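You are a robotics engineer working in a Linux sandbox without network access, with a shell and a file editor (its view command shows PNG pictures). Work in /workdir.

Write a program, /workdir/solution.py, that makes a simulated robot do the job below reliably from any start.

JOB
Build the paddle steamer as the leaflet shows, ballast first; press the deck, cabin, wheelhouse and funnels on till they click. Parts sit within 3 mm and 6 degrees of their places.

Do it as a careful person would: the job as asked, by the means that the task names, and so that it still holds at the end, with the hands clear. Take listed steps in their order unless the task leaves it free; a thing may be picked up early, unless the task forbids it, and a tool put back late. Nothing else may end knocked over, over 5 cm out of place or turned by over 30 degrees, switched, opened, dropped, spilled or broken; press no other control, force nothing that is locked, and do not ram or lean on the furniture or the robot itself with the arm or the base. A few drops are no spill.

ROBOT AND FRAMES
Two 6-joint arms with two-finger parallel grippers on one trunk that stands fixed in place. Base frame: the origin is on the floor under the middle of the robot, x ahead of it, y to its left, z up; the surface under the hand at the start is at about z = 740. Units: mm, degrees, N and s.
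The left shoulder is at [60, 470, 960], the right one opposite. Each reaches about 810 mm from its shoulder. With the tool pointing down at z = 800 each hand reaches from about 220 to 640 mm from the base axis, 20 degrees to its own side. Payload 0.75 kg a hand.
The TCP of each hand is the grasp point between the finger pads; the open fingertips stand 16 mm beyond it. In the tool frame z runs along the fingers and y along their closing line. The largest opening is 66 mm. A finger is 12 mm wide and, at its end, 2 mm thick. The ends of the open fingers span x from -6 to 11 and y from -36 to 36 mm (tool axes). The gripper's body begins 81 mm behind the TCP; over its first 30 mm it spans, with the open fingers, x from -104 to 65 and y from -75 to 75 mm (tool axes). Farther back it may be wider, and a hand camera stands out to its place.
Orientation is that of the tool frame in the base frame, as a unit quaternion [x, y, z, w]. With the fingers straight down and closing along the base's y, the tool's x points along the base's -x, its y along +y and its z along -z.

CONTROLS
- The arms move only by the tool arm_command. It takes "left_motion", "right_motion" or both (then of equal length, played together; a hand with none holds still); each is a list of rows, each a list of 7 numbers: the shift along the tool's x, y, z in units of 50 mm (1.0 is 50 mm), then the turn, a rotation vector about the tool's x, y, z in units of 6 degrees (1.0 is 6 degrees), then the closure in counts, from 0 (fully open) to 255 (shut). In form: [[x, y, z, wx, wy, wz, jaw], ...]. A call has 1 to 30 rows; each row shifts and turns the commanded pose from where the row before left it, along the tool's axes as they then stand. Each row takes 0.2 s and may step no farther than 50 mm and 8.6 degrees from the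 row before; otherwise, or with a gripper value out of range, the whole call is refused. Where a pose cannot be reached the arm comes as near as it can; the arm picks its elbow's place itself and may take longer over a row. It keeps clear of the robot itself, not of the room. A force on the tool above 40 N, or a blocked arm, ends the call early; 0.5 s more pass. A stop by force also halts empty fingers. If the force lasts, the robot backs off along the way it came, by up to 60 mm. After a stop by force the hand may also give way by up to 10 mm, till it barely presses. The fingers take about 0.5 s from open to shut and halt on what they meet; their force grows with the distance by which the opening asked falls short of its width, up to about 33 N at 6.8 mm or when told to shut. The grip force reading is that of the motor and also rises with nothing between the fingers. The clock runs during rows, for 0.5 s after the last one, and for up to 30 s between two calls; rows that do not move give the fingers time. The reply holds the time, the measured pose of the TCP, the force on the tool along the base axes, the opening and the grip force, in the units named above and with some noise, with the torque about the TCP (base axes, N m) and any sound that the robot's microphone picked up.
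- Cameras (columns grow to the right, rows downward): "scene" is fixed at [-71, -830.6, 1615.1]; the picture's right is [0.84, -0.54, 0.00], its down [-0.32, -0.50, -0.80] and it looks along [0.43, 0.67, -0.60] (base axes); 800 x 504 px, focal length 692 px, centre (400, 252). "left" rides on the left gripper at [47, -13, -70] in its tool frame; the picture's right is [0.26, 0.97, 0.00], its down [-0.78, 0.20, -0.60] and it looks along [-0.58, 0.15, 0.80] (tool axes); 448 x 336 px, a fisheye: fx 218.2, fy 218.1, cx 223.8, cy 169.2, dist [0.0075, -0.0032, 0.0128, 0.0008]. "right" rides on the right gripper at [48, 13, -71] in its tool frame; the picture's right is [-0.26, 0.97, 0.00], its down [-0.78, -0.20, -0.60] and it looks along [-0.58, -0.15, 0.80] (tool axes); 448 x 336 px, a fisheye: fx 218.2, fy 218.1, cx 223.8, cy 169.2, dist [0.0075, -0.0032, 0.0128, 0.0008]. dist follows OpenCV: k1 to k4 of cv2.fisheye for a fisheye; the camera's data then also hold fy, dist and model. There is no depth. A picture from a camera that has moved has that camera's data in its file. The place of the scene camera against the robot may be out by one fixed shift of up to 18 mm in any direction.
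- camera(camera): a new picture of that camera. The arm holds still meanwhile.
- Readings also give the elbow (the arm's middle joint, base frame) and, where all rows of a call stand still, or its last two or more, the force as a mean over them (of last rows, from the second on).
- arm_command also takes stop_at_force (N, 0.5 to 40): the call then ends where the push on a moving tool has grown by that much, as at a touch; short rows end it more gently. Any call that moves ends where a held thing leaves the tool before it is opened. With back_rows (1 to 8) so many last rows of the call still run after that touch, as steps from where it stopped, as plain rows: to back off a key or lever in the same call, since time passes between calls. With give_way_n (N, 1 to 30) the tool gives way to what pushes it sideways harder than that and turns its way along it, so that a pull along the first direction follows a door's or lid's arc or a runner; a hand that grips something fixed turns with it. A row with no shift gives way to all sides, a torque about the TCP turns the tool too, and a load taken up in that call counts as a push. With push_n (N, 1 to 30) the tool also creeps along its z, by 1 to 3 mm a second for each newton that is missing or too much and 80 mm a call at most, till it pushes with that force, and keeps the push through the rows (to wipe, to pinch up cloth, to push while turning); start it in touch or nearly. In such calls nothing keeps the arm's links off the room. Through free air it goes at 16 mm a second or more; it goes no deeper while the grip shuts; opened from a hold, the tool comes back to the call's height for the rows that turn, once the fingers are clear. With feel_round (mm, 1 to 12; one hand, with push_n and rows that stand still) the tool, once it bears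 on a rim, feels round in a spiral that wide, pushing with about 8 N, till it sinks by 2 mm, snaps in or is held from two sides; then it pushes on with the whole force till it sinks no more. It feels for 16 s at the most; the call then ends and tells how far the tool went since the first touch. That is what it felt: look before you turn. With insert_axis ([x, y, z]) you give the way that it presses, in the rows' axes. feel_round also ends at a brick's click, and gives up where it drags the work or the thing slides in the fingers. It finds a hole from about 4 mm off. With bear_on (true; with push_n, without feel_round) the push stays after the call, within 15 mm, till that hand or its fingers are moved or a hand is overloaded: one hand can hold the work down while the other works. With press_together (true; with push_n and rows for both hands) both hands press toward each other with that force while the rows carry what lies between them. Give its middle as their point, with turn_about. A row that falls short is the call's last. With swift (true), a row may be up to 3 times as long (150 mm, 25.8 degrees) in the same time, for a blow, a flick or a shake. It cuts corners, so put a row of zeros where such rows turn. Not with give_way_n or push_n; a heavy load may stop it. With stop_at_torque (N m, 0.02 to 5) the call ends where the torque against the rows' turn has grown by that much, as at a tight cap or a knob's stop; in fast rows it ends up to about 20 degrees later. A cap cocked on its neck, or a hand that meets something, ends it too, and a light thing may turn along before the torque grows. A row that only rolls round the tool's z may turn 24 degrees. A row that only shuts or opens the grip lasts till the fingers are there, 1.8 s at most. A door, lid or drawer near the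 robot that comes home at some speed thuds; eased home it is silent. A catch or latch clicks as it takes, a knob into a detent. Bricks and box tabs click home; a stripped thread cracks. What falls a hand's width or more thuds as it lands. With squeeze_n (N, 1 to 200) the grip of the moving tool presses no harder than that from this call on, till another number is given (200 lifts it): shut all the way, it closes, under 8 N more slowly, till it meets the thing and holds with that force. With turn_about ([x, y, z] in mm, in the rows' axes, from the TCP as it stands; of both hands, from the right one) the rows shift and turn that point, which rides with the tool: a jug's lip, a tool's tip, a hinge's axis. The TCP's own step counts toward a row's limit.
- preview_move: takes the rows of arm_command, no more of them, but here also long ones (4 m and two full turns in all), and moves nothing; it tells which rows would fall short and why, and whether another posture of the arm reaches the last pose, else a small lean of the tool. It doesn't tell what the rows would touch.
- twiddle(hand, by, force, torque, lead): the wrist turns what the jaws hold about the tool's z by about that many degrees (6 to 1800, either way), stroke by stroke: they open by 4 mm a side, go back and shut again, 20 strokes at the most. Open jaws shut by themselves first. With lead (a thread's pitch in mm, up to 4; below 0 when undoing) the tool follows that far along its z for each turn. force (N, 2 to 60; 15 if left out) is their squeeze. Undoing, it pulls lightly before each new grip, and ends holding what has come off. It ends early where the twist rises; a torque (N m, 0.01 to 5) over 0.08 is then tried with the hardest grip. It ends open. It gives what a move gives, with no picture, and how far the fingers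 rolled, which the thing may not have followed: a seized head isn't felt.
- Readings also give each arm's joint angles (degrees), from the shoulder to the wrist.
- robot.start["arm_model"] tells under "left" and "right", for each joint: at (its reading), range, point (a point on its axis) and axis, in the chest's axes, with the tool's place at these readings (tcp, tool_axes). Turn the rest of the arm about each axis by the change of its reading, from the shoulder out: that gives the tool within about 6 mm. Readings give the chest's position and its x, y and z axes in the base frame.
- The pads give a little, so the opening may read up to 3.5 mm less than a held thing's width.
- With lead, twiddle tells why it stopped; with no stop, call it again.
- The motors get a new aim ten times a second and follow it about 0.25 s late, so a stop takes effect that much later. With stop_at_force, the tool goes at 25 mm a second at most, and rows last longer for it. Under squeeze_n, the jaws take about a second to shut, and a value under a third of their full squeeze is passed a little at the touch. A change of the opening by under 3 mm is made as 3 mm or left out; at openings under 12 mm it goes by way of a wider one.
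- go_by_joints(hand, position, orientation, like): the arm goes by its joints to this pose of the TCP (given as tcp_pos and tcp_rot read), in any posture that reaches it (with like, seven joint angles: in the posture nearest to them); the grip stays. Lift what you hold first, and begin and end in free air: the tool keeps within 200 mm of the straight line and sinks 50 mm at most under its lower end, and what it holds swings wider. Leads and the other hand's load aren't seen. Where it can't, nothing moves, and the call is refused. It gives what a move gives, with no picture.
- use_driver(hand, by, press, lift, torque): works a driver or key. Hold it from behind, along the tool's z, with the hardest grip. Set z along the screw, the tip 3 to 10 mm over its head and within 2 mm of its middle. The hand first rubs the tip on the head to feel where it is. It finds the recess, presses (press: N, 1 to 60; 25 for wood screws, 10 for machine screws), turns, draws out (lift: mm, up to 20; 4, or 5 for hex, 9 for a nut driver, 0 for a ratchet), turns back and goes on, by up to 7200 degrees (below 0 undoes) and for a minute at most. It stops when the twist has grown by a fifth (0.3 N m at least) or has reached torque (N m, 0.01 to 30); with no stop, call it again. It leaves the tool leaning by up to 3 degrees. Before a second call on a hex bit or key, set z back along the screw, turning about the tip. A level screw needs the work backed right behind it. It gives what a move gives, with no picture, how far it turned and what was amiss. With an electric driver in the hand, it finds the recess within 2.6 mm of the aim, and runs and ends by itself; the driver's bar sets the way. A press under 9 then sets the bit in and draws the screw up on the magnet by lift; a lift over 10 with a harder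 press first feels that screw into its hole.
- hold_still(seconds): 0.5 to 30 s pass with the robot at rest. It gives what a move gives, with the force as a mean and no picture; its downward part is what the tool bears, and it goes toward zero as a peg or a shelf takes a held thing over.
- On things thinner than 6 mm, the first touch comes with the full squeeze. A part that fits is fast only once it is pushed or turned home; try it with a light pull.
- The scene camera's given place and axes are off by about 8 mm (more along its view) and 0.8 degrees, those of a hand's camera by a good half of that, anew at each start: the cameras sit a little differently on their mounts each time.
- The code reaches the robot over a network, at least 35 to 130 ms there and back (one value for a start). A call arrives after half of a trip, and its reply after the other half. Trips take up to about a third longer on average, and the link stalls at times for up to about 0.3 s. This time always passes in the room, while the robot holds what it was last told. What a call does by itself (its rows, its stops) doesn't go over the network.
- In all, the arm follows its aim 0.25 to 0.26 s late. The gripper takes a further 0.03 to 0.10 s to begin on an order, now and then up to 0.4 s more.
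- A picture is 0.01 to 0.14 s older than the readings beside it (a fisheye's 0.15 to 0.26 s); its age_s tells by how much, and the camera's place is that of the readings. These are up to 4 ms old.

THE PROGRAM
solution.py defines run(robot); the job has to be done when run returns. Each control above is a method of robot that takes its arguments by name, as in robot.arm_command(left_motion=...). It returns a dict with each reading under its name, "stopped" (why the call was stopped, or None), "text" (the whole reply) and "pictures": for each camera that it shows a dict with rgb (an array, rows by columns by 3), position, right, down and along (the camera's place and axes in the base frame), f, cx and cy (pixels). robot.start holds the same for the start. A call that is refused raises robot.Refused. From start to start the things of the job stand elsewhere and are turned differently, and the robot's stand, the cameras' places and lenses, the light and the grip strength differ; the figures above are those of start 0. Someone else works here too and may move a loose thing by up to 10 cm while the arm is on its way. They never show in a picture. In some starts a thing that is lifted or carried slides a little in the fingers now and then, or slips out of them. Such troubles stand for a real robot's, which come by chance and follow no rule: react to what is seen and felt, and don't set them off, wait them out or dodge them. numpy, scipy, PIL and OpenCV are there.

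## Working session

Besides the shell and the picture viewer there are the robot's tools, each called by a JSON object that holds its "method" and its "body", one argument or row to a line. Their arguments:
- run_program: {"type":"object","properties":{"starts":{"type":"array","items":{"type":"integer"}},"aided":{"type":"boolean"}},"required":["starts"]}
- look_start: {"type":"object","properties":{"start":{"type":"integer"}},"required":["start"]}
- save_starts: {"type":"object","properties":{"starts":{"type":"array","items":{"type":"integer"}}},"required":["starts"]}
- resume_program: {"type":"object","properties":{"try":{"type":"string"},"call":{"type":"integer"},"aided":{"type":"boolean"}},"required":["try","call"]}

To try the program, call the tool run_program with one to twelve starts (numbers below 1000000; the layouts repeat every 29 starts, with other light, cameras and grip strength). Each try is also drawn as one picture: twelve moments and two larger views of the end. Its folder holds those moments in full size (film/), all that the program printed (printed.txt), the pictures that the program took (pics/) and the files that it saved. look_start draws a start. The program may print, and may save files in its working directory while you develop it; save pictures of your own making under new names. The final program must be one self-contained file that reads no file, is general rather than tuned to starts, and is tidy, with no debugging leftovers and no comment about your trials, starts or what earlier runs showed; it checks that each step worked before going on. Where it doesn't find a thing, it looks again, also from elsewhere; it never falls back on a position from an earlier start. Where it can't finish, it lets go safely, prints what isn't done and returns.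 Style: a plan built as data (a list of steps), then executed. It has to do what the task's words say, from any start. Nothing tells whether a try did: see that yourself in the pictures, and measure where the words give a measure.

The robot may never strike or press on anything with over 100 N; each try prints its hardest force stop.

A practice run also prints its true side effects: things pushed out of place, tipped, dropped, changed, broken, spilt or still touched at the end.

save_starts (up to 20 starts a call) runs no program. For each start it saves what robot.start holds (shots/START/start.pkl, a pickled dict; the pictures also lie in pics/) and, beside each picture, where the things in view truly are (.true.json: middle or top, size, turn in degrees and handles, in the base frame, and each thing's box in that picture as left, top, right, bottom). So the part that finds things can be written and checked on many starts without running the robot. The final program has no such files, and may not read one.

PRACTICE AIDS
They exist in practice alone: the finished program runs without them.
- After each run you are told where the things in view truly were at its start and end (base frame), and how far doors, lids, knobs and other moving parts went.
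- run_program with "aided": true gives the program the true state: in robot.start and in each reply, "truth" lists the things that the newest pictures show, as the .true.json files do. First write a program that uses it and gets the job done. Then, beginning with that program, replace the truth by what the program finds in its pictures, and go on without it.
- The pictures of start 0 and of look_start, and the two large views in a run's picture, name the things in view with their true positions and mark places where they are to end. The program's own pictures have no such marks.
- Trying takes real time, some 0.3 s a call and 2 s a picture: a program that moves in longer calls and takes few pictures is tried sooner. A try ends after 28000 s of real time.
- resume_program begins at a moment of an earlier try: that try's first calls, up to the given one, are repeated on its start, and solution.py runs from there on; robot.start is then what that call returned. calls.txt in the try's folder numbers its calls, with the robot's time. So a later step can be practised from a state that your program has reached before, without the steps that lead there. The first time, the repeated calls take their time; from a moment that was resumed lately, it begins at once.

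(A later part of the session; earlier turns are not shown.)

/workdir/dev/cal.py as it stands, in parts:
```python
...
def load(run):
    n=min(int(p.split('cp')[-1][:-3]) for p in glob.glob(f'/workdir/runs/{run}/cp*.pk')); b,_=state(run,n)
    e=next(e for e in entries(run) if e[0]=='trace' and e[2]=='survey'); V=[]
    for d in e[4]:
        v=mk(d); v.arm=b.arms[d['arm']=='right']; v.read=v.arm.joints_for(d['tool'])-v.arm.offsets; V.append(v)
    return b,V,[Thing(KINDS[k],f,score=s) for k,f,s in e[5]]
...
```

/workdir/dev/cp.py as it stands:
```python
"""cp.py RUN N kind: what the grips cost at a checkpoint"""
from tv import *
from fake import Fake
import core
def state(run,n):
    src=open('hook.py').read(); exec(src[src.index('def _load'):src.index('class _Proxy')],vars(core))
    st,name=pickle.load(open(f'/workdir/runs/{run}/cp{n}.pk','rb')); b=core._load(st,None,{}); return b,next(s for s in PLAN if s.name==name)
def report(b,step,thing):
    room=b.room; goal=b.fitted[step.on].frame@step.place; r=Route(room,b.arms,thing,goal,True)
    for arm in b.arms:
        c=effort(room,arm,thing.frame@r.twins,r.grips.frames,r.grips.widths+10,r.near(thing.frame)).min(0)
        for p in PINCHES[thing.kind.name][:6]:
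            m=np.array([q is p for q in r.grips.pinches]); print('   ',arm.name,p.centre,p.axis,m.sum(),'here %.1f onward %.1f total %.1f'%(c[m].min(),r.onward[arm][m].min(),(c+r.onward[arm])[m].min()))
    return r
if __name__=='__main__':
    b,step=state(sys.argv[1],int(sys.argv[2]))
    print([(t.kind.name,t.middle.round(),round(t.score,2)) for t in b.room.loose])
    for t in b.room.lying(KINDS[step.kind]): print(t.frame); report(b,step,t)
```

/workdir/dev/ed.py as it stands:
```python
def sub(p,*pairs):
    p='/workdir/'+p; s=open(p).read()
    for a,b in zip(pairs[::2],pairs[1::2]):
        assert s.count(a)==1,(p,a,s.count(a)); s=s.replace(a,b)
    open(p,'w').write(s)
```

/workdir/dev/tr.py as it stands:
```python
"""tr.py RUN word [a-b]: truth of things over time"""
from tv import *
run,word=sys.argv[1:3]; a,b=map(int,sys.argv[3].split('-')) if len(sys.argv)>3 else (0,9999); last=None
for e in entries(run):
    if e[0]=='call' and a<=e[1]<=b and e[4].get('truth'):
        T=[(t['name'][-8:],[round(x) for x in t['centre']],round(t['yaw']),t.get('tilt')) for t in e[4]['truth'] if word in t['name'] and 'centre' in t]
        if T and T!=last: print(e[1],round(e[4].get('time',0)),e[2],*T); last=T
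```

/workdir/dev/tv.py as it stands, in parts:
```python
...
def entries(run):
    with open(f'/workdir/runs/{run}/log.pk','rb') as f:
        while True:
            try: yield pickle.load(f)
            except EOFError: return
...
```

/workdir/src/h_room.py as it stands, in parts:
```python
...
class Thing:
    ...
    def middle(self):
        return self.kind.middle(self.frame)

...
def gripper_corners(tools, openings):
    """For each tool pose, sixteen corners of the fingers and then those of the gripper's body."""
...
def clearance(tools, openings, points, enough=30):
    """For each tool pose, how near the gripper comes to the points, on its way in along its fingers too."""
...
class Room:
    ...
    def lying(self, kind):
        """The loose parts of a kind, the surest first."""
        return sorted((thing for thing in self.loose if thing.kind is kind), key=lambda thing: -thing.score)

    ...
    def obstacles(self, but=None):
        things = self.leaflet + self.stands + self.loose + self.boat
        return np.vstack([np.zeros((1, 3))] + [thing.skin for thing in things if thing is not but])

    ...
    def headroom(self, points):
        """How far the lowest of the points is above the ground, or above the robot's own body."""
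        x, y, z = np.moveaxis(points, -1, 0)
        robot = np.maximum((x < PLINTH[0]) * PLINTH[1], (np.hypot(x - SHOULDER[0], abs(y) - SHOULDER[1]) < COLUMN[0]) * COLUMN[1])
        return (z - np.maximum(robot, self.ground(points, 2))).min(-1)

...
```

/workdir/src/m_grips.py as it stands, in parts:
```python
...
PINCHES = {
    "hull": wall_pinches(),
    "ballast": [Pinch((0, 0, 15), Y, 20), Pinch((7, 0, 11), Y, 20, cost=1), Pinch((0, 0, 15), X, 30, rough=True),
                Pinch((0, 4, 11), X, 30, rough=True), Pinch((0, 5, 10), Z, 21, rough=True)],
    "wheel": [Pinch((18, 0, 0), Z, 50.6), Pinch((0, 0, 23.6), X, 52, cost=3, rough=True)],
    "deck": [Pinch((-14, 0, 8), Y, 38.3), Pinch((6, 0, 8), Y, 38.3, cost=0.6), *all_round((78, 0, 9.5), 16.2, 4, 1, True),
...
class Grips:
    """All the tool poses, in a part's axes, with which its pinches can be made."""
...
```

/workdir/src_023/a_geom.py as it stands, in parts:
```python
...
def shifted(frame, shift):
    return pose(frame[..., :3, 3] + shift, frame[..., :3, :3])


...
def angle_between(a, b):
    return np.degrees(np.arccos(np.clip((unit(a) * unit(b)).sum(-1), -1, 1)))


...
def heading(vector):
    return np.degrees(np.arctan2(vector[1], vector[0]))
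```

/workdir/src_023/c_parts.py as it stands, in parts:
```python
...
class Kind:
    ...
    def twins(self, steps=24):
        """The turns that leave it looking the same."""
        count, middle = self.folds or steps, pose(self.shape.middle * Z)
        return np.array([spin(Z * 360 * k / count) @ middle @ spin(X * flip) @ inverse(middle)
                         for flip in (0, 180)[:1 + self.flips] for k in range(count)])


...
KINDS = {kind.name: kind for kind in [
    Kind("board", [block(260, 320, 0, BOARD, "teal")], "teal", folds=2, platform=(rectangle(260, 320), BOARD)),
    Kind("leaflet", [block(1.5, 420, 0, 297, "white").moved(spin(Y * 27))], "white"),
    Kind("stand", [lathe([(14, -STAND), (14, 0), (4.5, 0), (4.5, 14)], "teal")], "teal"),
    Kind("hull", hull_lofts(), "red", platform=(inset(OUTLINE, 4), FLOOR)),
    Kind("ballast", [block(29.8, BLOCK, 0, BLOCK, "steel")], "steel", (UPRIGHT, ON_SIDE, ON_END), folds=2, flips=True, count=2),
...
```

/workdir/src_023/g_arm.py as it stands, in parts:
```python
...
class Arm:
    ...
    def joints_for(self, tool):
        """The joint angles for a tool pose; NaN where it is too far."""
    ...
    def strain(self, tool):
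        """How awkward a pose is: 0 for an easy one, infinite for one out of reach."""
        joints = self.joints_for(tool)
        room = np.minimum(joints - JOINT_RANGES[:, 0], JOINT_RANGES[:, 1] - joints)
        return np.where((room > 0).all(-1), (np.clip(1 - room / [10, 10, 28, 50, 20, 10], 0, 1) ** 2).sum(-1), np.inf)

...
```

```bash
cd /workdir; cat src/c_parts.py; cd dev; export OMP_NUM_THREADS=1 OPENBLAS_NUM_THREADS=1; cat tv.py | head -50; python cp.py 024_start33 483; python tr.py 024_start33 funnel | head -40
```

```text
# ---------------------------------------------------------------- the parts
# Every part has its own axes: x toward the bow, z up from its foot (the deck's from its top face).

HALF_OUTLINE = [(107, 7), (90, 23.6), (69, 36), (45, 43.5), (19, 46), (-107, 46)]
OUTLINE = np.array(HALF_OUTLINE + [(x, -y) for x, y in HALF_OUTLINE[::-1]], float)
BALLAST_BAYS = (-63, 10)
AXLE = (-141, 0, 29.6)
RIM, FLOOR, DECK, ROOF = 34.1, 3.2, 37.1, 29.2
BOARD, STAND = 8, 7     # the heights of the boards on the table, and of a lifebuoy's stand on them
BLOCK = 20.1            # the side of a ballast block; it is truly 20 wide and 21 high


def decal(outline, paint, normal, at):
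    return stack([(outline, -0.3), (outline, 0.05)], paint).moved(pose(at, np.c_[np.cross(Z, normal), Z, normal]))


def hull_lofts():
    inner = inset(OUTLINE, 3.5)
    lofts = [stack([(OUTLINE * [0.955, 0.85], 0), (OUTLINE, 22), (OUTLINE, RIM), (inner, RIM), (inset(OUTLINE, 4.1), FLOOR)], "red")]
    for x in BALLAST_BAYS:
        outer, inner = rectangle(36.2, 26.2, x), rectangle(32.4, 22.4, x)
        lofts.append(stack([(outer, FLOOR), (outer, 9), (inner, 9), (inner, FLOOR)], "red", closed=True))
    profile = [(-155, 41), (-148.1, 41), (-144.8, 35), (-144.7, 27), (-137.3, 27), (-137.2, 35), (-133.9, 41),
               (-127.1, 41), (-121.1, 27), (-107, 27)]
    for y in (33, -33):
        rings = [[(x, y + 2.85, z), (x, y - 2.85, z), (x, y - 2.85, 13), (x, y + 2.85, 13)] for x, z in profile]
        lofts.append(Loft(np.array(rings), "red"))
    return lofts


def deck_lofts():
    lofts = [stack([(OUTLINE, -3), (OUTLINE, 0)], "tan"), block(80.3, 38.3, 0, 16, "tan", -24), tube(8.1, 5.7, 0, 16, "tan", 78)]
    for side in (1, -1):
        lofts.append(lathe([(4.3, 0), (4.3, 14.3), (3, 16.2)], "tan", -88, 24 * side, sides=16))
        lofts.append(tube(13, 11.2, 0, 6.6, "tan", 44, 22 * side))
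    return lofts


def cabin_lofts():
    lofts = [block(88, 45.5, 0, ROOF, "white"), block(20.3, 28.3, ROOF, 38.5, "white", 28)]
    lofts += [lathe([(6.35, ROOF), (6.35, 42.2), (5.15, 44)], "white", x) for x in (-31, -4)]
    porthole = lathe([(4.5, 0)], "glass", sides=12).rings[0, :, :2]
    return lofts + [decal(porthole, "glass", side * Y, (k * 22.1, side * 22.75, 13.8))
                    for side in (1, -1) for k in (-1.5, -0.5, 0.5, 1.5)]


def wheelhouse_lofts():
    lofts = [block(27.4, 35.5, 0, 27, "blue"), block(31, 39, 27, 30, "blue")]
    for side in (1, -1):
        lofts.append(decal(rectangle(19.9, 10.6), "pane", side * Y, (0, side * 17.75, 15.6)))
        lofts += [decal(rectangle(12.4, 10.6), "pane", side * X, (side * 13.7, y, 15.6)) for y in (9.2, -9.2)]
    return lofts


def wheel_lofts():
    """The wheel's z is its axle, and its origin the middle."""
    lofts = [lathe([(25.2, -22), (25.2, 22)], "yellow"), lathe([(2.6, -39.2), (2.6, 39.2)], "steel", sides=12)]
    for low, high, radius, sides in ((22, 25.3, 26, 36), (25.3, 28.7, 5.8, 12)):
        lofts += [lathe([(radius, z0), (radius, z1)], "yellow", sides=sides) for z0, z1 in ((low, high), (-high, -low))]
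    return lofts


def lifebuoy_lofts():
    profile = [(10.3 + 4.7 * np.sin(angle), 4.9 - 4.9 * np.cos(angle)) for angle in np.arange(12) * np.pi / 6]
    return [lathe(profile, "buoy", closed=True)]


def pennant_lofts():
    flag = np.array([(5.5, 3.3), (29.5, 12.6), (5.5, 20.2)])
    return [tube(6, 4.2, 0, 21.8, "flag"), stack([(flag, -1), (flag, 1)], "flag").moved(spin(Z * 180) @ spin(X * 90))]


# Levels of a finger along the tool's z: z, its x from and to, and its y from and to beyond half the opening.
FINGER = np.array([
    [-81, -20, 18.5, 8.1, 27.2], [-58.7, -19.5, 18.6, 8, 27.1], [-55.5, -26.1, 24.4, 7.6, 26.9],
    [-50.2, -26.5, 27.2, 7, 26.4], [-45.2, -24.2, 26.7, 6.3, 25.9], [-35.1, -20.4, 18.4, 5.2, 24.6],
    [-10, -11.4, 13.3, 2.75, 13.9], [16, -1.5, 8.4, -0.1, 1.7]])


def fingers(opening, spare=0.0):
    levels = FINGER + np.array([0, -spare, spare, opening / 2 - spare, opening / 2 + spare])
    return Shape([Loft(np.array([[(x1, s * y1, z), (x0, s * y1, z), (x0, s * y0, z), (x1, s * y0, z)][::s]
                                 for z, x0, x1, y0, y1 in levels]), "finger") for s in (1, -1)], 2)


@dataclass
class Kind:
    name: str
    lofts: list
    paint: str
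    rests: tuple = ((0, 0, 0),)     # the turns in which it can lie on a table, the usual one first
    folds: int = 1                  # how often it repeats round its z; 0 if it is round
    flips: bool = False             # it is the same upside down
    count: int = 1                  # how many of them the boat has
    least: float = 0.95             # the score that a close look at one has to reach
    odd: float = 0.03               # by how much an unusual way of lying has to score better than the usual one
    platform: tuple = None          # the outline and height of a level face on which other things can lie
    foot: float = 0                 # how far it reaches down beyond what shows of it

    def __post_init__(self):
        self.shape = Shape(self.lofts, np.clip(np.ptp(self.lofts[0].rings[..., 0]) / 80, 1.2, 4))
        self.skin = np.vstack([self.shape.skin(3 + self.shape.radius / 40), self.shape.corners])
        self.skin = self.skin[np.unique(np.round(self.skin / 2.5), axis=0, return_index=True)[1]]
        self.bulk = ConvexHull(self.shape.corners).area / 4         # the mean area of its shadow

    def lowest(self, frame):
        return apply(frame, self.shape.corners)[:, 2].min() - self.foot

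    def middle(self, frame):
        return apply(frame, self.shape.middle)

    def resting(self, rotation, spot):
        """Its pose in that attitude, with its middle over the spot and its lowest point at the spot's height."""
        frame = pose(rotation=rotation)
        return shifted(frame, spot - np.r_[self.middle(frame)[:2], self.lowest(frame)])

    def twins(self, steps=24):
        """The turns that leave it looking the same."""
        count, middle = self.folds or steps, pose(self.shape.middle * Z)
        return np.array([spin(Z * 360 * k / count) @ middle @ spin(X * flip) @ inverse(middle)
                         for flip in (0, 180)[:1 + self.flips] for k in range(count)])


UPRIGHT, ON_SIDE, ON_END, INVERTED = (0, 0, 0), (90, 0, 0), (0, 90, 0), (180, 0, 0)
KINDS = {kind.name: kind for kind in [
    Kind("board", [block(260, 320, 0, BOARD, "teal")], "teal", folds=2, platform=(rectangle(260, 320), BOARD)),
    Kind("leaflet", [block(1.5, 420, 0, 297, "white").moved(spin(Y * 27))], "white"),
    Kind("stand", [lathe([(14, -STAND), (14, 0), (4.5, 0), (4.5, 14)], "teal")], "teal"),
    Kind("hull", hull_lofts(), "red", platform=(inset(OUTLINE, 4), FLOOR)),
    Kind("ballast", [block(29.8, BLOCK, 0, BLOCK, "steel")], "steel", (UPRIGHT, ON_SIDE, ON_END), folds=2, flips=True, count=2),
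    Kind("wheel", wheel_lofts(), "yellow", (ON_SIDE, (30, 0, 0)), folds=0, flips=True),
    Kind("deck", deck_lofts(), "tan", least=1.05, platform=(OUTLINE, 0), foot=7),
    Kind("barrel", [lathe([(8.95, 0), (10.1, 8.7), (10.1, 10.9), (10.1, 17.1), (10.1, 19.3), (8.95, 28)],
                          lambda band, sector: "hoop" if band in (1, 3) else "green")],
         "green", (UPRIGHT, ON_SIDE), folds=0, flips=True, count=2, least=0.85),
    Kind("lifebuoy", lifebuoy_lofts(), "buoy", folds=0, flips=True, count=2),
    Kind("cabin", cabin_lofts(), "white", (UPRIGHT, ON_SIDE, (-90, 0, 0)), least=1.2,
         platform=(rectangle(88, 45.5), ROOF)),
    Kind("funnel", [lathe([(7.4, 15), (7.4, 0), (10, 0), (10, 35.6), (6.7, 35.6), (6.7, 43.5), (5.25, 46)], "yellow")],
         "yellow", (UPRIGHT, ON_SIDE, INVERTED), folds=0, count=2),
    Kind("wheelhouse", wheelhouse_lofts(), "blue", (UPRIGHT, (86, 0, 0), (0, 86, 0), INVERTED), folds=2),
    Kind("mast", [lathe([(4.5, 0), (4.5, 16), (6, 16), (6, 70.3), (2.9, 70.3), (2.9, 94.5), (1.9, 96)], "brown")],
         "brown", (UPRIGHT, ON_SIDE), folds=0),
    Kind("funnel top", [tube(11, 8.2, 0, 15, "black")], "black", (UPRIGHT, ON_SIDE), folds=0, flips=True, count=2, odd=0.22),
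    Kind("pennant", pennant_lofts(), "flag", (UPRIGHT, (82, -8.4, 8.4), (-82, -8.4, -8.4))),
]}
QUARTER_ROLL = pose(Z * BLOCK / 2) @ spin(X * 90) @ pose(-Z * BLOCK / 2)    # turns a ballast block on its side

"""tv.py RUN call[,call..] [zoom half] : draws the traced views"""
from ld import *
def entries(run):
    with open(f'/workdir/runs/{run}/log.pk','rb') as f:
        while True:
            try: yield pickle.load(f)
            except EOFError: return
def mk(d):
    v=View(d['pic'],d['gains']); v.place(d['frame'],fingers(d['gap'],.4),d['tool']); v.gap=d['gap']; return v
def traced(run,calls=None,tags=None):
    for e in entries(run):
        if e[0]=='trace' and e[4] and (calls is None or e[1] in calls) and (tags is None or e[2] in tags):
            yield e[1],e[2],e[3],[mk(d) for d in e[4]],[Thing(KINDS[k],f,score=s) for k,f,s in e[5]],e[6]
if __name__=='__main__':
    ims=[]; args=sys.argv[1:]; plain='p' in args; half=[float(a[1:]) for a in args if a[0]=='z']; args=[a for a in args if a[0] not in 'pz']
    for run,calls in zip(args[::2],args[1::2]):
        for n,tag,name,V,T,k in traced(run,list(map(int,calls.split(',')))):
            for v in V:
                if half:
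                    c=[t for t in T if t.kind.name in name] or T; t=min(c,key=lambda t:np.linalg.norm(t.middle-v.eye))
                    im=zoom(v,[] if plain else [t.solid]+[u.solid for u in T if u is not t],t.middle,half[0],400)
                else: im=draw(v,[] if plain else [t.solid for t in T],sc=1.5)
                cv2.putText(im,f'{run[4:]} {n} {tag} {name}',(3,14),0,.5,(255,255,0)); ims.append(im)
    sheet(ims,min(len(ims),4 if half else 3 if len(ims)!=4 else 2))
[('wheelhouse', array([617., 275., 762.]), np.float64(1.34)), ('mast', array([ 616., -358.,  796.]), np.float64(1.33)), ('funnel top', array([ 585., -274.,  754.]), np.float64(1.35)), ('pennant', array([ 437., -339.,  759.]), np.float64(1.32)), ('funnel top', array([ 584., -196.,  754.]), np.float64(1.28)), ('funnel', array([ 721., -227.,  752.]), np.float64(1.33))]
[[   0.67    0.3     0.68  705.23]
 [   0.72   -0.03   -0.69 -210.99]
 [  -0.18    0.95   -0.23  757.66]
 [   0.      0.      0.      1.  ]]
    left (0, 0, 26) [0. 1. 0.] 112 here inf onward 0.3 total inf
    left (0, 0, 22) [0. 1. 0.] 112 here inf onward 1.4 total inf
    left (0, 0, 23) [0. 0. 1.] 112 here inf onward 10.6 total inf
    right (0, 0, 26) [0. 1. 0.] 112 here inf onward 0.3 total inf
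    right (0, 0, 22) [0. 1. 0.] 112 here inf onward 1.4 total inf
    right (0, 0, 23) [0. 0. 1.] 112 here inf onward 10.6 total inf
1 1 go_by_joints ('nnel top', [580, -195, 755], -90, 0) ('nnel top', [580, -275, 755], -90, 0) ('r funnel', [572, -238, 758], -69, 90)
419 812 arm_command ('nnel top', [580, -195, 755], -90, 0) ('nnel top', [580, -275, 755], -90, 0) ('r funnel', [571, -239, 786], -68, 90)
420 818 arm_command ('nnel top', [580, -195, 755], -90, 0) ('nnel top', [580, -275, 755], -90, 0) ('r funnel', [416, -460, 777], 29, 90)
422 819 go_by_joints ('nnel top', [580, -195, 755], -90, 0) ('nnel top', [580, -275, 755], -90, 0) ('r funnel', [416, -460, 777], 30, 90)
423 821 arm_command ('nnel top', [580, -195, 755], -90, 0) ('nnel top', [580, -275, 755], -90, 0) ('r funnel', [417, -461, 757], 32, 89)
424 822 arm_command ('nnel top', [580, -195, 755], -90, 0) ('nnel top', [580, -275, 755], -90, 0) ('r funnel', [416, -460, 752], 32, 89)
425 824 arm_command ('nnel top', [580, -195, 755], -90, 0) ('nnel top', [580, -275, 755], -90, 0) ('r funnel', [416, -461, 752], 32, 89)
426 825 arm_command ('nnel top', [580, -195, 755], -90, 0) ('nnel top', [580, -275, 755], -90, 0) ('r funnel', [418, -459, 750], 29, 90)
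441 854 arm_command ('nnel top', [580, -195, 755], -90, 0) ('nnel top', [580, -275, 755], -90, 0) ('r funnel', [418, -458, 779], 29, 90)
442 861 arm_command ('nnel top', [580, -195, 755], -90, 0) ('nnel top', [580, -275, 755], -90, 0) ('r funnel', [415, -458, 832], -138, 6)
443 863 arm_command ('nnel top', [580, -195, 755], -90, 0) ('nnel top', [580, -275, 755], -90, 0) ('r funnel', [416, -459, 788], -136, 1)
446 865 arm_command ('nnel top', [580, -195, 755], -90, 0) ('nnel top', [580, -275, 755], -90, 0) ('r funnel', [416, -462, 770], -137, 0)
447 867 arm_command ('nnel top', [580, -195, 755], -90, 0) ('nnel top', [580, -275, 755], -90, 0) ('r funnel', [416, -462, 763], -137, 1)
449 869 arm_command ('nnel top', [580, -195, 755], -90, 0) ('nnel top', [580, -275, 755], -90, 0) ('r funnel', [416, -461, 763], -137, 0)
461 892 arm_command ('nnel top', [580, -195, 755], -90, 0) ('nnel top', [580, -275, 755], -90, 0) ('r funnel', [416, -462, 763], -136, 0)
462 894 arm_command ('nnel top', [580, -195, 755], -90, 0) ('nnel top', [580, -275, 755], -90, 0) ('r funnel', [417, -462, 792], -136, 0)
463 900 arm_command ('nnel top', [580, -195, 755], -90, 0) ('nnel top', [580, -275, 755], -90, 0) ('r funnel', [275, 19, 867], -17, 0)
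466 903 arm_command ('nnel top', [580, -195, 755], -90, 0) ('nnel top', [580, -275, 755], -90, 0) ('r funnel', [276, 17, 850], -18, 1)
467 904 arm_command ('nnel top', [580, -195, 755], -90, 0) ('nnel top', [580, -275, 755], -90, 0) ('r funnel', [277, 18, 849], -18, 1)
468 906 arm_command ('nnel top', [580, -195, 755], -90, 0) ('nnel top', [580, -275, 755], -90, 0) ('r funnel', [275, 17, 849], -18, 0)
469 907 arm_command ('nnel top', [580, -195, 755], -90, 0) ('nnel top', [580, -275, 755], -90, 0) ('r funnel', [276, 17, 850], -18, 1)
471 909 arm_command ('nnel top', [580, -195, 755], -90, 0) ('nnel top', [580, -275, 755], -90, 0) ('r funnel', [276, 17, 840], -18, 1)
472 911 arm_command ('nnel top', [580, -195, 755], -90, 0) ('nnel top', [580, -275, 755], -90, 0) ('r funnel', [276, 17, 832], -17, 1)
473 912 arm_command ('nnel top', [580, -195, 755], -90, 0) ('nnel top', [580, -275, 755], -90, 0) ('r funnel', [276, 17, 831], -17, 1)
475 915 arm_command ('nnel top', [580, -195, 755], -90, 0) ('nnel top', [580, -275, 755], -90, 0) ('r funnel', [276, 16, 831], -18, 0)
```

```bash
cd /workdir/dev; export OMP_NUM_THREADS=1 OPENBLAS_NUM_THREADS=1; python - <<'E'
from tv import *
for e in entries('024_start33'):
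    if e[0]=='trace' and e[5]:
        f=[(np.round(KINDS[k].middle(fr)).tolist(),round(float(s),2)) for k,fr,s in e[5] if k=='funnel']
        if f and e[2] in('counted','find','seek','scan','survey'): print(e[1],e[2],e[3],f)
E
ls ../runs/024_start33 ../runs/024_start33/film
```

```text
74 survey  [([577.0, -239.0, 758.0], 1.37), ([722.0, -226.0, 752.0], 1.25)]
80 find barrel [([577.0, -239.0, 758.0], 1.37), ([722.0, -226.0, 752.0], 1.25)]
86 find barrel [([577.0, -239.0, 758.0], 1.37), ([722.0, -226.0, 752.0], 1.25)]
92 find mast [([722.0, -226.0, 752.0], 1.25), ([575.0, -240.0, 758.0], 1.49)]
98 find funnel top [([722.0, -226.0, 752.0], 1.25), ([577.0, -238.0, 758.0], 1.66)]
98 counted  [([722.0, -226.0, 752.0], 1.25), ([577.0, -238.0, 758.0], 1.66)]
104 find hull [([722.0, -226.0, 752.0], 1.25), ([577.0, -238.0, 758.0], 1.66)]
127 find hull [([722.0, -226.0, 752.0], 1.25), ([577.0, -238.0, 758.0], 1.66)]
133 find ballast [([722.0, -226.0, 752.0], 1.25), ([577.0, -238.0, 758.0], 1.66)]
159 find ballast [([722.0, -226.0, 752.0], 1.25), ([577.0, -238.0, 758.0], 1.66)]
184 find wheel [([722.0, -226.0, 752.0], 1.25), ([577.0, -238.0, 758.0], 1.66)]
212 find deck [([722.0, -226.0, 752.0], 1.25), ([577.0, -238.0, 758.0], 1.66)]
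234 find deck [([722.0, -226.0, 752.0], 1.25), ([577.0, -238.0, 758.0], 1.66)]
272 find barrel [([722.0, -226.0, 752.0], 1.25), ([577.0, -238.0, 758.0], 1.66)]
299 find barrel [([722.0, -226.0, 752.0], 1.25), ([577.0, -238.0, 758.0], 1.66)]
327 find lifebuoy [([722.0, -226.0, 752.0], 1.25), ([576.0, -237.0, 757.0], 1.46)]
351 find lifebuoy [([722.0, -226.0, 752.0], 1.25), ([577.0, -237.0, 757.0], 1.59)]
379 find cabin [([722.0, -226.0, 752.0], 1.25), ([577.0, -237.0, 757.0], 1.59)]
412 find funnel [([722.0, -226.0, 752.0], 1.25), ([577.0, -238.0, 758.0], 1.53)]
432 find funnel [([722.0, -226.0, 752.0], 1.25), ([423.0, -459.0, 750.0], 1.06)]
455 find funnel [([722.0, -226.0, 752.0], 1.25), ([421.0, -462.0, 763.0], 1.21)]
483 find funnel [([721.0, -227.0, 752.0], 1.33)]
490 find funnel [([721.0, -227.0, 752.0], 1.39)]
497 find funnel [([721.0, -227.0, 753.0], 1.36)]
504 find funnel [([721.0, -227.0, 753.0], 1.36)]
511 find funnel [([721.0, -227.0, 753.0], 1.35)]
518 find funnel [([721.0, -227.0, 753.0], 1.41)]
525 find funnel [([721.0, -227.0, 753.0], 1.39)]
532 find funnel [([721.0, -227.0, 753.0], 1.38)]
539 find funnel [([721.0, -227.0, 753.0], 1.39)]
546 find funnel [([720.0, -227.0, 753.0], 1.37)]
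553 find funnel [([721.0, -227.0, 754.0], 1.36)]
560 find funnel [([721.0, -227.0, 754.0], 1.38)]
567 find funnel [([720.0, -227.0, 754.0], 1.38)]
573 find funnel [([720.0, -227.0, 754.0], 1.39)]
580 find funnel [([720.0, -227.0, 754.0], 1.38)]
587 find funnel [([720.0, -227.0, 754.0], 1.38)]
594 find funnel [([721.0, -227.0, 754.0], 1.37)]
601 find funnel [([720.0, -227.0, 754.0], 1.39)]
608 find funnel [([721.0, -227.0, 754.0], 1.36)]
615 find funnel [([720.0, -227.0, 754.0], 1.39)]
622 find funnel [([720.0, -227.0, 754.0], 1.39)]
629 find funnel [([720.0, -227.0, 754.0], 1.38)]
636 find funnel [([721.0, -227.0, 754.0], 1.36)]
643 find funnel [([720.0, -228.0, 754.0], 1.35)]
650 find funnel [([720.0, -227.0, 754.0], 1.35)]
../runs/024_start33:
calls.txt
cp122.pk
cp127.pk
cp154.pk
cp179.pk
cp207.pk
cp229.pk
cp265.pk
cp294.pk
cp322.pk
cp346.pk
cp371.pk
cp404.pk
cp427.pk
cp450.pk
cp477.pk
cp483.pk
cp490.pk
cp497.pk
cp504.pk
cp511.pk
cp518.pk
cp525.pk
cp532.pk
cp539.pk
cp546.pk
cp553.pk
cp560.pk
cp567.pk
cp573.pk
cp580.pk
cp587.pk
cp594.pk
cp601.pk
cp608.pk
cp615.pk
cp622.pk
cp629.pk
cp636.pk
cp643.pk
cp98.pk
film
film.png
log.pk
pics
printed.txt
solution.py
trace.txt

../runs/024_start33/film:
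00_0s.png
01_41s.png
02_79s.png
03_122s.png
04_207s.png
05_292s.png
06_456s.png
07_632s.png
08_830s.png
09_977s.png
10_1144s.png
11_1283s.png
```

```bash
cd /workdir/dev; export OMP_NUM_THREADS=1 OPENBLAS_NUM_THREADS=1; python tv.py 024_start33 483; cat > q5.py <<'E'
from cp import *
b,step=state(sys.argv[1],int(sys.argv[2])); room=b.room; thing=room.lying(KINDS[step.kind])[0]
print([ (t.kind.name,t.frame[:3,3].round(),round(heading(t.frame[:3,0]))) for t in room.leaflet+room.boards])
G=Grips(thing.kind); frames=thing.frame@thing.kind.twins(); pts=room.obstacles(thing)
for arm in b.arms:
  for p in PINCHES[thing.kind.name]:
    m=np.array([q is p for q in G.pinches]); tools=(frames[:,None]@G.frames[m][None]).reshape(-1,4,4); op=p.width+10
    tilt=angle_between(tools[:,:3,2],-Z); slope=abs(angle_between(tools[:,:3,1],-Z)-90)
    st=arm.strain(tools)+arm.strain(shifted(tools,15*Z-15*tools[:,:3,2])); c=gripper_corners(tools,op); tips,body=room.headroom(c[:,:16]),room.headroom(c[:,16:])
    ok=np.isfinite(st)&(tilt<75)&(body>0)
    if not ok.any(): print(arm.name,p.centre,'no reach'); continue
    sp=clearance(tools[ok],op,pts)
    R=np.c_[tilt[ok],slope[ok],st[ok],tips[ok],body[ok],sp]
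    R=R[np.argsort(-np.minimum(R[:,3],R[:,5]))][:10]
    print(arm.name,p.centre,p.axis,'tilt slope strain tips body spare'); print(R.round(1))
E
python q5.py 024_start33 483
```

```text
[('leaflet', array([716.,   7., 740.]), 0), ('board', array([645., 385., 740.]), 100), ('board', array([ 547., -281.,  740.]), 91)]
left (0, 0, 26) no reach
left (0, 0, 22) no reach
left (0, 0, 23) no reach
right (0, 0, 26) [0. 1. 0.] tilt slope strain tips body spare
[[ 47.4  47.4   2.7  -4.2   7.6  -3.8]
 [ 47.4  47.4   2.7  -4.2   7.6  -3.8]
 [ 47.6  47.4   1.8  -4.4   6.9 -21.6]
 [ 47.6  47.4   1.8  -4.4   6.9 -21.6]
 [ 47.4  47.4   2.6  -4.2   9.  -36.9]
 [ 47.4  47.4   2.6  -4.2   9.  -36.9]]
right (0, 0, 22) [0. 1. 0.] tilt slope strain tips body spare
[[ 47.6  47.4   1.6  -1.8   9.5 -18.4]
 [ 47.6  47.4   1.6  -1.8   9.5 -18.4]
 [ 47.4  47.4   2.5  -1.6  11.6 -36.9]
 [ 47.6  47.4   1.6  -1.8   6.8 -36.9]
 [ 47.4  47.4   2.5  -1.6  11.6 -36.9]
 [ 47.6  47.4   1.6  -1.8   6.8 -36.9]]
right (0, 0, 23) no reach
```

View /workdir/v/m.png

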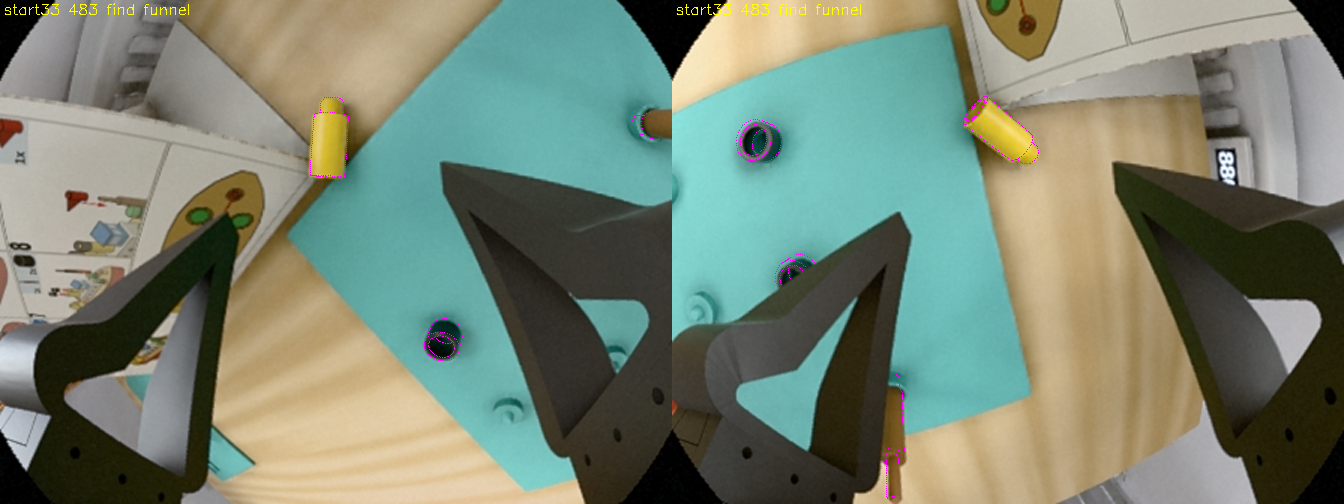

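```bash
cd /workdir/dev; export OMP_NUM_THREADS=1 OPENBLAS_NUM_THREADS=1; python - <<'E'
import pickle,glob
s=pickle.load(open('/workdir/shots/4/start.pkl','rb'))
import pprint; pprint.pprint(s['arm_model']['right'])
A=pickle.load(open('/workdir/allt.pkl','rb')); print(type(A)); 
t=A[4]; pprint.pprint([(x['name'],x.get('middle',x.get('top'))) for x in (t if isinstance(t,list) else t.values())][:30])
E
grep -n "JOINT_RANGES" -r ../src ../src_016 | head; ls ../shots | wc -l
```

```text
{'at': [51.93, 16.9, 0.0, 80.17, 0.05, 84.26, 51.63],
 'axis': [[0.0, 0.0, 1.0],
          [-0.7872, 0.6166, 0.0],
          [0.0, 0.0, 0.0],
          [-0.7872, 0.6166, 0.0],
          [0.612, 0.7813, -0.123],
          [-0.7872, 0.6167, 0.0009],
          [-0.015, -0.0177, -0.9997]],
 'point': [[60.0, -470.0, -48.1],
           [60.0, -470.0, 0.0],
           [60.0, -470.0, 0.0],
           [148.9, -356.5, 269.7],
           [271.3, -200.3, 245.1],
           [332.5, -122.1, 232.8],
           [330.9, -124.0, 128.1]],
 'range': [[-175.0, 175.0],
           [-104.0, 70.0],
           [0.0, 0.0],
           [2.0, 178.0],
           [-175.0, 175.0],
           [-105.0, 126.0],
           [-175.0, 175.0]],
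 'slides': [False, False, False, False, False, False, False],
 'tcp': [329.6, -125.7, 33.1],
 'tool_axes': [[-0.9999, -0.0042, 0.0143],
               [-0.0045, 0.9998, -0.0177],
               [-0.0142, -0.0177, -0.9997]]}
<class 'dict'>
[('toy steamer hull', None),
 ('ballast block', None),
 ('ballast block', None),
 ('paddle wheel', None),
 ('funnel top', None),
 ('toy lifebuoy', None),
 ('toy barrel', None),
 ('funnel top', None),
 ('toy lifebuoy', None),
 ('toy barrel', None),
 ('toy mast', None),
 ('toy pennant', None),
 ('steamer deck', None),
 ('steamer cabin', None),
 ('wheelhouse', None),
 ('steamer funnel', None)]
../src/g_arm.py:6:JOINT_RANGES = np.array([[-168, 168], [-95, 64], [30, 168], [-120, 120], [13, 119], [-169, 169]])
../src/g_arm.py:78:        room = np.minimum(joints - JOINT_RANGES[:, 0], JOINT_RANGES[:, 1] - joints)
../src_016/g_arm.py:5:JOINT_RANGES = np.array([[-168, 168], [-95, 64], [30, 168], [-120, 120], [13, 119], [-169, 169]])
../src_016/g_arm.py:71:        room = np.minimum(joints - JOINT_RANGES[:, 0], JOINT_RANGES[:, 1] - joints)
29
```

```bash
cd /workdir/dev; export OMP_NUM_THREADS=1 OPENBLAS_NUM_THREADS=1; cat ld.py | head -20; cat ed.py; cat ../build.py; python - <<'E'
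from cp import *
import glob,os
for run in sorted(glob.glob('/workdir/runs/02[34]_*')):
    run=os.path.basename(run); cps=sorted(int(f[2:-3]) for f in os.listdir('/workdir/runs/'+run) if f.startswith('cp'))
    if not cps: continue
    try: b,s=state(run,cps[0])
    except Exception as e: print(run,e); continue
    print(run,[a.offsets.round(1) for a in b.arms])
E
```

```text
from core import *
from fake import Fake
def load(s,run='012'):
    L=pickle.load(open(f'/workdir/runs/{run}_start{s}/log.pkl','rb')); R=Fake(s); arms=[Arm(R,n) for n in ('left','right')]; V=[]
    for l in L:
        a=arms[l['arm']=='right']; v=View(l['pic'],a.gains); v.arm,v.read,v.gap,v.tag,v.truth=a,l['read'],l['gap'],l['tag'],l['truth']; V.append(a.placed(v))
    return arms,V
NAME={'hull':'hull','ballast':'ballast','wheelhouse':'wheelhouse','paddle':'wheel','funnel top':'funnel top','lifebuoy':'lifebuoy','barrel':'barrel','mast':'mast','pennant':'pennant','deck':'deck','cabin':'cabin','steamer funnel':'funnel'}
def kname(t): return next(v for k,v in NAME.items() if k in t['name'])
def draw(view,items,sc=2,others=(),gamma=.8,col=(255,0,255),img=None):
    im=img if img is not None else cv2.resize((255*(view.rgb.clip(0,255)/255)**gamma).astype('u1'),None,fx=sc,fy=sc,interpolation=cv2.INTER_CUBIC)
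    for sh,T in items:
        e=Edges(view,sh,T,[b for b in [*items,*others] if b[1] is not T],3000)
        for p in (e.pixels+.5)*sc-.5: cv2.circle(im,(int(round(p[0])),int(round(p[1]))),0 if sc<3 else 1,col,-1)
    return im
def zoom(v,items,centre,half,n=300,others=(),gamma=.8,text=''):
    z=unit(np.array(centre)-v.eye); r=unit(np.cross(v.frame[:3,1],z)); d=np.cross(z,r)
    dist=np.linalg.norm(np.array(centre)-v.eye)
    w=View(dict(rgb=np.zeros((n,n,3)),f=n/2/half*dist,cx=n/2,cy=n/2)); w.frame=pose(v.eye,np.c_[r,d,z]); w.fingers=v.fingers
    g=np.stack(np.meshgrid(np.arange(n),np.arange(n)),-1); uv=v.project(v.eye+w.rays(g)*100).astype('f4')
def sub(p,*pairs):
    p='/workdir/'+p; s=open(p).read()
    for a,b in zip(pairs[::2],pairs[1::2]):
        assert s.count(a)==1,(p,a,s.count(a)); s=s.replace(a,b)
    open(p,'w').write(s)
import glob,sys
src='\n\n'.join(open(f).read().strip('\n')+'\n' for f in sorted(glob.glob('/workdir/src/[a-z]_*.py')))
if not sys.argv[1:]: src=''.join(l for l in src.splitlines(True) if not l.rstrip().endswith('# DEV'))
for extra in sys.argv[1:]: src+='\n\n'+open(f'/workdir/dev/{extra}.py').read()
compile(src,'solution.py','exec')
open('/workdir/solution.py','w').write(src)
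023_start30 [array([ 0.2,  0. , -0.1,  0.2, -0.5,  3.1]), array([-1.4, -0.6,  0.3,  3.4, -0.6, -1.6])]
023_start31 [array([ 0.8,  0.1, -0.6, -1.3, -0.6,  0.8]), array([-0.7, -0. , -0.5,  1. , -1.2, -3.3])]
023_start35 [array([-0.3,  0.2, -0.7,  1.3,  0.7, -0.4]), array([-0.2, -0.2, -0.1,  0.1,  0.6,  2.6])]
023_start44 [array([-0.3,  0.2, -0.3,  2. ,  2.1,  1.3]), array([ 0.1, -0.4,  0.4, -0.6,  0.7,  0.7])]
023_start52 [array([-0.3,  0.1, -0.7,  0.5, -1.5,  3. ]), array([-0.4,  0.2, -0.5, -0.8, -0. ,  2. ])]
023_start54 [array([ 1.2, -0.1, -0.1, -2.1, -0.4, -2.2]), array([ 1.1,  0.2, -0.9, -2.7, -0.9, -0.3])]
023_start56 [array([-0.8,  0.4, -0.9,  2.2,  0.2, -0.5]), array([-2.3, -0.1, -0.5,  4.5,  2.1, -2.4])]
023_start57 [array([ 1.2, -0.3,  0.1, -1.5,  1.6, -0.1]), array([ 0.5,  0.2, -0.5, -1.7,  0.3, -1.3])]
024_start29 [array([ 0.6, -0.1,  0. , -0.3, -0. , -2.5]), array([-0.5, -0.2,  0.1,  1.4, -1. ,  1.4])]
024_start33 [array([ 2.9, -0.5,  0.1, -6. ,  0.9, -0.1]), array([ 0.1,  0.1, -0.3, -0.5, -0.9,  3.2])]
024_start34 [array([ 0.6, -0. , -0.1,  0. ,  2.6,  0.1]), array([ 1. ,  0.4, -0.8, -2.2,  1.1,  1.2])]
024_start36 [array([ 1. , -0. , -0.7, -3.2, -1.2,  2.4]), array([-0.1,  0.4, -0.8, -2. ,  0.2, -0. ])]
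024_start37 [array([ 0.3,  0.1, -0.8, -2.8, -1.2,  0.8]), array([ 0.7,  0.1,  0.1, -5. ,  0.8, -2.5])]
024_start38 [array([ 0.9,  0.2, -0.9, -1.7, -0.4, -3. ]), array([ 0.5,  0.7, -1.1, -2.3, -1.5,  1. ])]
024_start40 [array([-1. ,  0.8, -1.3,  3.9,  1. , -1.2]), array([ 0.5,  0.1, -0.3, -1.6, -0.5,  0.9])]
024_start42 [array([ 0.3,  0. , -0.4,  0.6,  1.9,  1.4]), array([ 0.7,  0.5, -1.2, -1.4,  1. , -0.4])]
```

```bash
cd /workdir/dev; export OMP_NUM_THREADS=1 OPENBLAS_NUM_THREADS=1; cat core.py | head; python - <<'E'
from ed import *
sub('src/g_arm.py','[-95, 64], [30, 168]','[-95, 68], [27, 168]','room / [10, 10, 28, 50, 20, 10]','room / [10, 14, 31, 50, 20, 10]')
E
python q5.py 024_start33 483; python cp.py 024_start33 483 | tail -6
```

```text
import glob as _g
for _f in sorted(_g.glob('/workdir/src/[a-z]_*.py')):
    exec(compile(open(_f).read(),_f,'exec'),globals())
import pickle, json, time, sys, os
np.set_printoptions(suppress=True,precision=2,linewidth=200)
def sheet(ims,cols,out='/workdir/v/m.png'):
    ims=list(ims)
    while len(ims)%cols: ims.append(ims[0]*0)
    cv2.imwrite(out,np.vstack([np.hstack(ims[i:i+cols]) for i in range(0,len(ims),cols)])[...,::-1])
def plot(series,title='',w=500,h=380,line=False):
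[('leaflet', array([716.,   7., 740.]), 0), ('board', array([645., 385., 740.]), 100), ('board', array([ 547., -281.,  740.]), 91)]
left (0, 0, 26) no reach
left (0, 0, 22) no reach
left (0, 0, 23) no reach
right (0, 0, 26) [0. 1. 0.] tilt slope strain tips body spare
[[ 35.5  33.1   1.7  -2.6  15.9   3.3]
 [ 35.5  33.1   1.7  -2.6  15.9   3.3]
 [ 35.5  33.1   1.7  -2.6  25.1   8.7]
 [ 35.5  33.1   1.7  -2.6  25.1   8.7]
 [ 47.4  47.4   2.3  -4.2   7.6  -3.8]
 [ 47.4  47.4   2.3  -4.2   7.6  -3.8]
 [ 47.6  47.4   1.2  -4.4   6.9 -21.6]
 [ 47.6  47.4   1.2  -4.4   6.9 -21.6]
 [ 48.6  47.4   1.1  -5.2   0.3 -36.9]
 [ 47.4  47.4   2.2  -4.2   9.  -36.9]]
right (0, 0, 22) [0. 1. 0.] tilt slope strain tips body spare
[[38.7 33.1  1.4 -0.1 18.5  4.2]
 [38.7 33.1  1.4 -0.1 18.5  4.2]
 [40.7 33.1  1.6 -0.3 13.   0.3]
 [40.7 33.1  1.6 -0.3 13.   0.3]
 [38.7 33.1  1.4 -0.   4.5 -1.6]
 [38.7 33.1  1.4 -0.   4.5 -1.6]
 [33.6 33.1  1.7 -7.1 32.3  7.2]
 [33.6 33.1  1.7 -7.1 32.3  7.2]
 [33.6 33.1  1.8 -7.1 36.6  7.6]
 [33.6 33.1  1.8 -7.1 36.6  7.6]]
right (0, 0, 23) no reach
    left (0, 0, 26) [0. 1. 0.] 112 here inf onward 0.3 total inf
    left (0, 0, 22) [0. 1. 0.] 112 here inf onward 1.4 total inf
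    left (0, 0, 23) [0. 0. 1.] 112 here inf onward 10.6 total inf
    right (0, 0, 26) [0. 1. 0.] 112 here inf onward 0.3 total inf
    right (0, 0, 22) [0. 1. 0.] 112 here inf onward 1.4 total inf
    right (0, 0, 23) [0. 0. 1.] 112 here inf onward 10.6 total inf
```

```bash
cd /workdir/dev; export OMP_NUM_THREADS=1 OPENBLAS_NUM_THREADS=1; python - <<'E'
from cp import *
b,step=state('024_start33',483); room=b.room; thing=room.lying(KINDS[step.kind])[0]; arm=b.arms[1]
G=Grips(thing.kind); frames=thing.frame@thing.kind.twins(); pts=room.obstacles(thing)
p=PINCHES['funnel'][2]
m=np.array([q is p for q in G.pinches]); tools=(frames[:1,None]@G.frames[m][None]).reshape(-1,4,4); op=p.width+10
tilt=angle_between(tools[:,:3,2],-Z); ok=tilt<65; tools=tools[ok]
c=gripper_corners(tools,op); tips,body=room.headroom(c[:,:16]),room.headroom(c[:,16:])
print(np.c_[tilt[ok],tools[:,:3,2],tools[:,2,0],arm.joints_for(tools),tips,body,clearance(tools,op,pts)].round(1))
E
```

```text
[[ 64.1  -0.7  -0.6  -0.4  -0.9  23.9   nan   nan   nan   nan   nan   1.  -22.7 -42.2]
 [ 56.9  -0.7  -0.5  -0.5  -0.8  23.3   nan   nan   nan   nan   nan   1.3  -9.7 -51.2]
 [ 49.7  -0.6  -0.4  -0.6  -0.7  22.5   nan   nan   nan   nan   nan   1.7   3.5 -58.8]
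 [ 42.6  -0.6  -0.3  -0.7  -0.6  21.7   nan   nan   nan   nan   nan   2.1  16.7 -68.7]
 [ 35.7  -0.5  -0.2  -0.8  -0.5  20.8   nan   nan   nan   nan   nan   2.7  29.6 -74.9]
 [ 29.   -0.5  -0.2  -0.9  -0.4  19.9   nan   nan   nan   nan   nan   3.2  42.1 -66.1]
 [ 22.7  -0.4  -0.1  -0.9  -0.3  19.    nan   nan   nan   nan   nan   3.8  53.9 -40. ]
 [ 60.3  -0.7  -0.5  -0.5  -0.8  23.6   nan   nan   nan   nan   nan   1.1 -15.8 -46.8]
 [ 53.6  -0.7  -0.5  -0.6  -0.8  22.9   nan   nan   nan   nan   nan   1.5  -3.5 -55.6]
 [ 17.3  -0.3   0.   -1.   -0.2  18.    nan   nan   nan   nan   nan   4.4  64.9 -25.8]
 [ 13.9  -0.2   0.1  -1.   -0.1  16.9   nan   nan   nan   nan   nan   5.   74.7 -20.5]
 [ 14.1  -0.1   0.2  -1.    0.1  15.9   nan   nan   nan   nan   nan   5.   73.5  -7.9]
 [ 17.8  -0.    0.3  -1.    0.2  14.8   nan   nan   nan   nan   nan   4.4  58.3   2.1]
 [ 23.3   0.1   0.4  -0.9   0.3  13.8   nan   nan   nan   nan   nan   3.8  41.8  11.6]
 [ 29.7   0.2   0.5  -0.9   0.4  12.8   nan   nan   nan   nan   nan   3.2  24.4  -1.5]
 [ 36.4   0.3   0.5  -0.8   0.5  11.9   nan   nan   nan   nan   nan   2.7   6.4 -22.8]
 [ 43.4   0.3   0.6  -0.7   0.6  11.1  74.2  30.7  41.3  51.1 131.7   2.2 -11.9 -45.5]
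 [ 50.5   0.4   0.6  -0.6   0.7  10.4  69.5  44.5  56.8  41.4 115.5   1.7 -30.3 -69.3]
 [ 57.7   0.5   0.7  -0.5   0.8   9.9  68.   52.4  75.5  37.1  97.    1.3 -48.4 -74.9]
 [ 64.9   0.6   0.7  -0.4   0.9   9.5  68.3  57.3  94.7  37.2  78.5  -6.4 -65.9 -74.9]
 [ 33.2   0.2   0.5  -0.8   0.5  12.3   nan   nan   nan   nan   nan   2.9  14.9 -12.6]
 [ 39.7   0.3   0.6  -0.8   0.6  11.5   nan   nan   nan   nan   nan   2.4  -2.1 -33.2]
 [ 64.9   0.6   0.7  -0.4  -0.9   9.6  68.1  56.3  93.2  37.1 -99.7   1.  -31.9 -72.7]
 [ 57.7   0.5   0.7  -0.5  -0.8  10.   68.2  50.8  73.7  37.3 -80.7   1.3 -19.  -48. ]
 [ 50.5   0.4   0.6  -0.6  -0.7  10.5  70.2  41.9  55.1  42.3 -62.1   1.7  -5.8 -25.7]
 [ 43.4   0.3   0.6  -0.7  -0.6  11.2  76.7  24.8  39.6  53.6 -45.4   2.1   7.4  -6.7]
 [ 36.4   0.3   0.5  -0.8  -0.5  12.1   nan   nan   nan   nan   nan   2.6  20.4  13.6]
 [ 29.7   0.2   0.5  -0.9  -0.4  13.    nan   nan   nan   nan   nan   3.1  33.   10.8]
 [ 23.3   0.1   0.4  -0.9  -0.3  14.    nan   nan   nan   nan   nan   3.7  44.9  -1.7]
 [ 17.8  -0.    0.3  -1.   -0.2  15.1   nan   nan   nan   nan   nan   4.3  55.9 -16. ]
 [ 14.1  -0.1   0.2  -1.   -0.1  16.1   nan   nan   nan   nan   nan   5.   65.9 -29.2]
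 [ 13.9  -0.2   0.1  -1.    0.1  17.2   nan   nan   nan   nan   nan   5.1  79.6 -46.3]
 [ 39.7   0.3   0.6  -0.8  -0.6  11.7   nan   nan   nan   nan   nan   2.4  14.4   5.6]
 [ 33.2   0.2   0.5  -0.8  -0.5  12.5   nan   nan   nan   nan   nan   2.8  26.3  13.6]
 [ 17.3  -0.3   0.   -1.    0.2  18.2   nan   nan   nan   nan   nan   4.4  67.7 -62.7]
 [ 22.7  -0.4  -0.1  -0.9   0.3  19.2   nan   nan   nan   nan   nan   3.8  51.4 -74.9]
 [ 29.   -0.5  -0.2  -0.9   0.4  20.1   nan   nan   nan   nan   nan   3.3  34.1 -71.3]
 [ 35.7  -0.5  -0.2  -0.8   0.5  21.1   nan   nan   nan   nan   nan   2.7  16.1 -58.8]
 [ 42.6  -0.6  -0.3  -0.7   0.6  21.9   nan   nan   nan   nan   nan   2.2  -2.2 -50.7]
 [ 49.7  -0.6  -0.4  -0.6   0.7  22.7   nan   nan   nan   nan   nan   1.8 -20.6 -42.7]
 [ 56.9  -0.7  -0.5  -0.5   0.8  23.4   nan   nan   nan   nan   nan   1.4 -38.7 -35.1]
 [ 64.1  -0.7  -0.6  -0.4   0.9  24.1   nan   nan   nan   nan   nan   1.  -56.3 -26.6]
 [ 53.6  -0.7  -0.5  -0.6   0.8  23.1   nan   nan   nan   nan   nan   1.6 -30.3 -36.2]
 [ 60.3  -0.7  -0.5  -0.5   0.8  23.8   nan   nan   nan   nan   nan   1.2 -47.  -28.9]]
```

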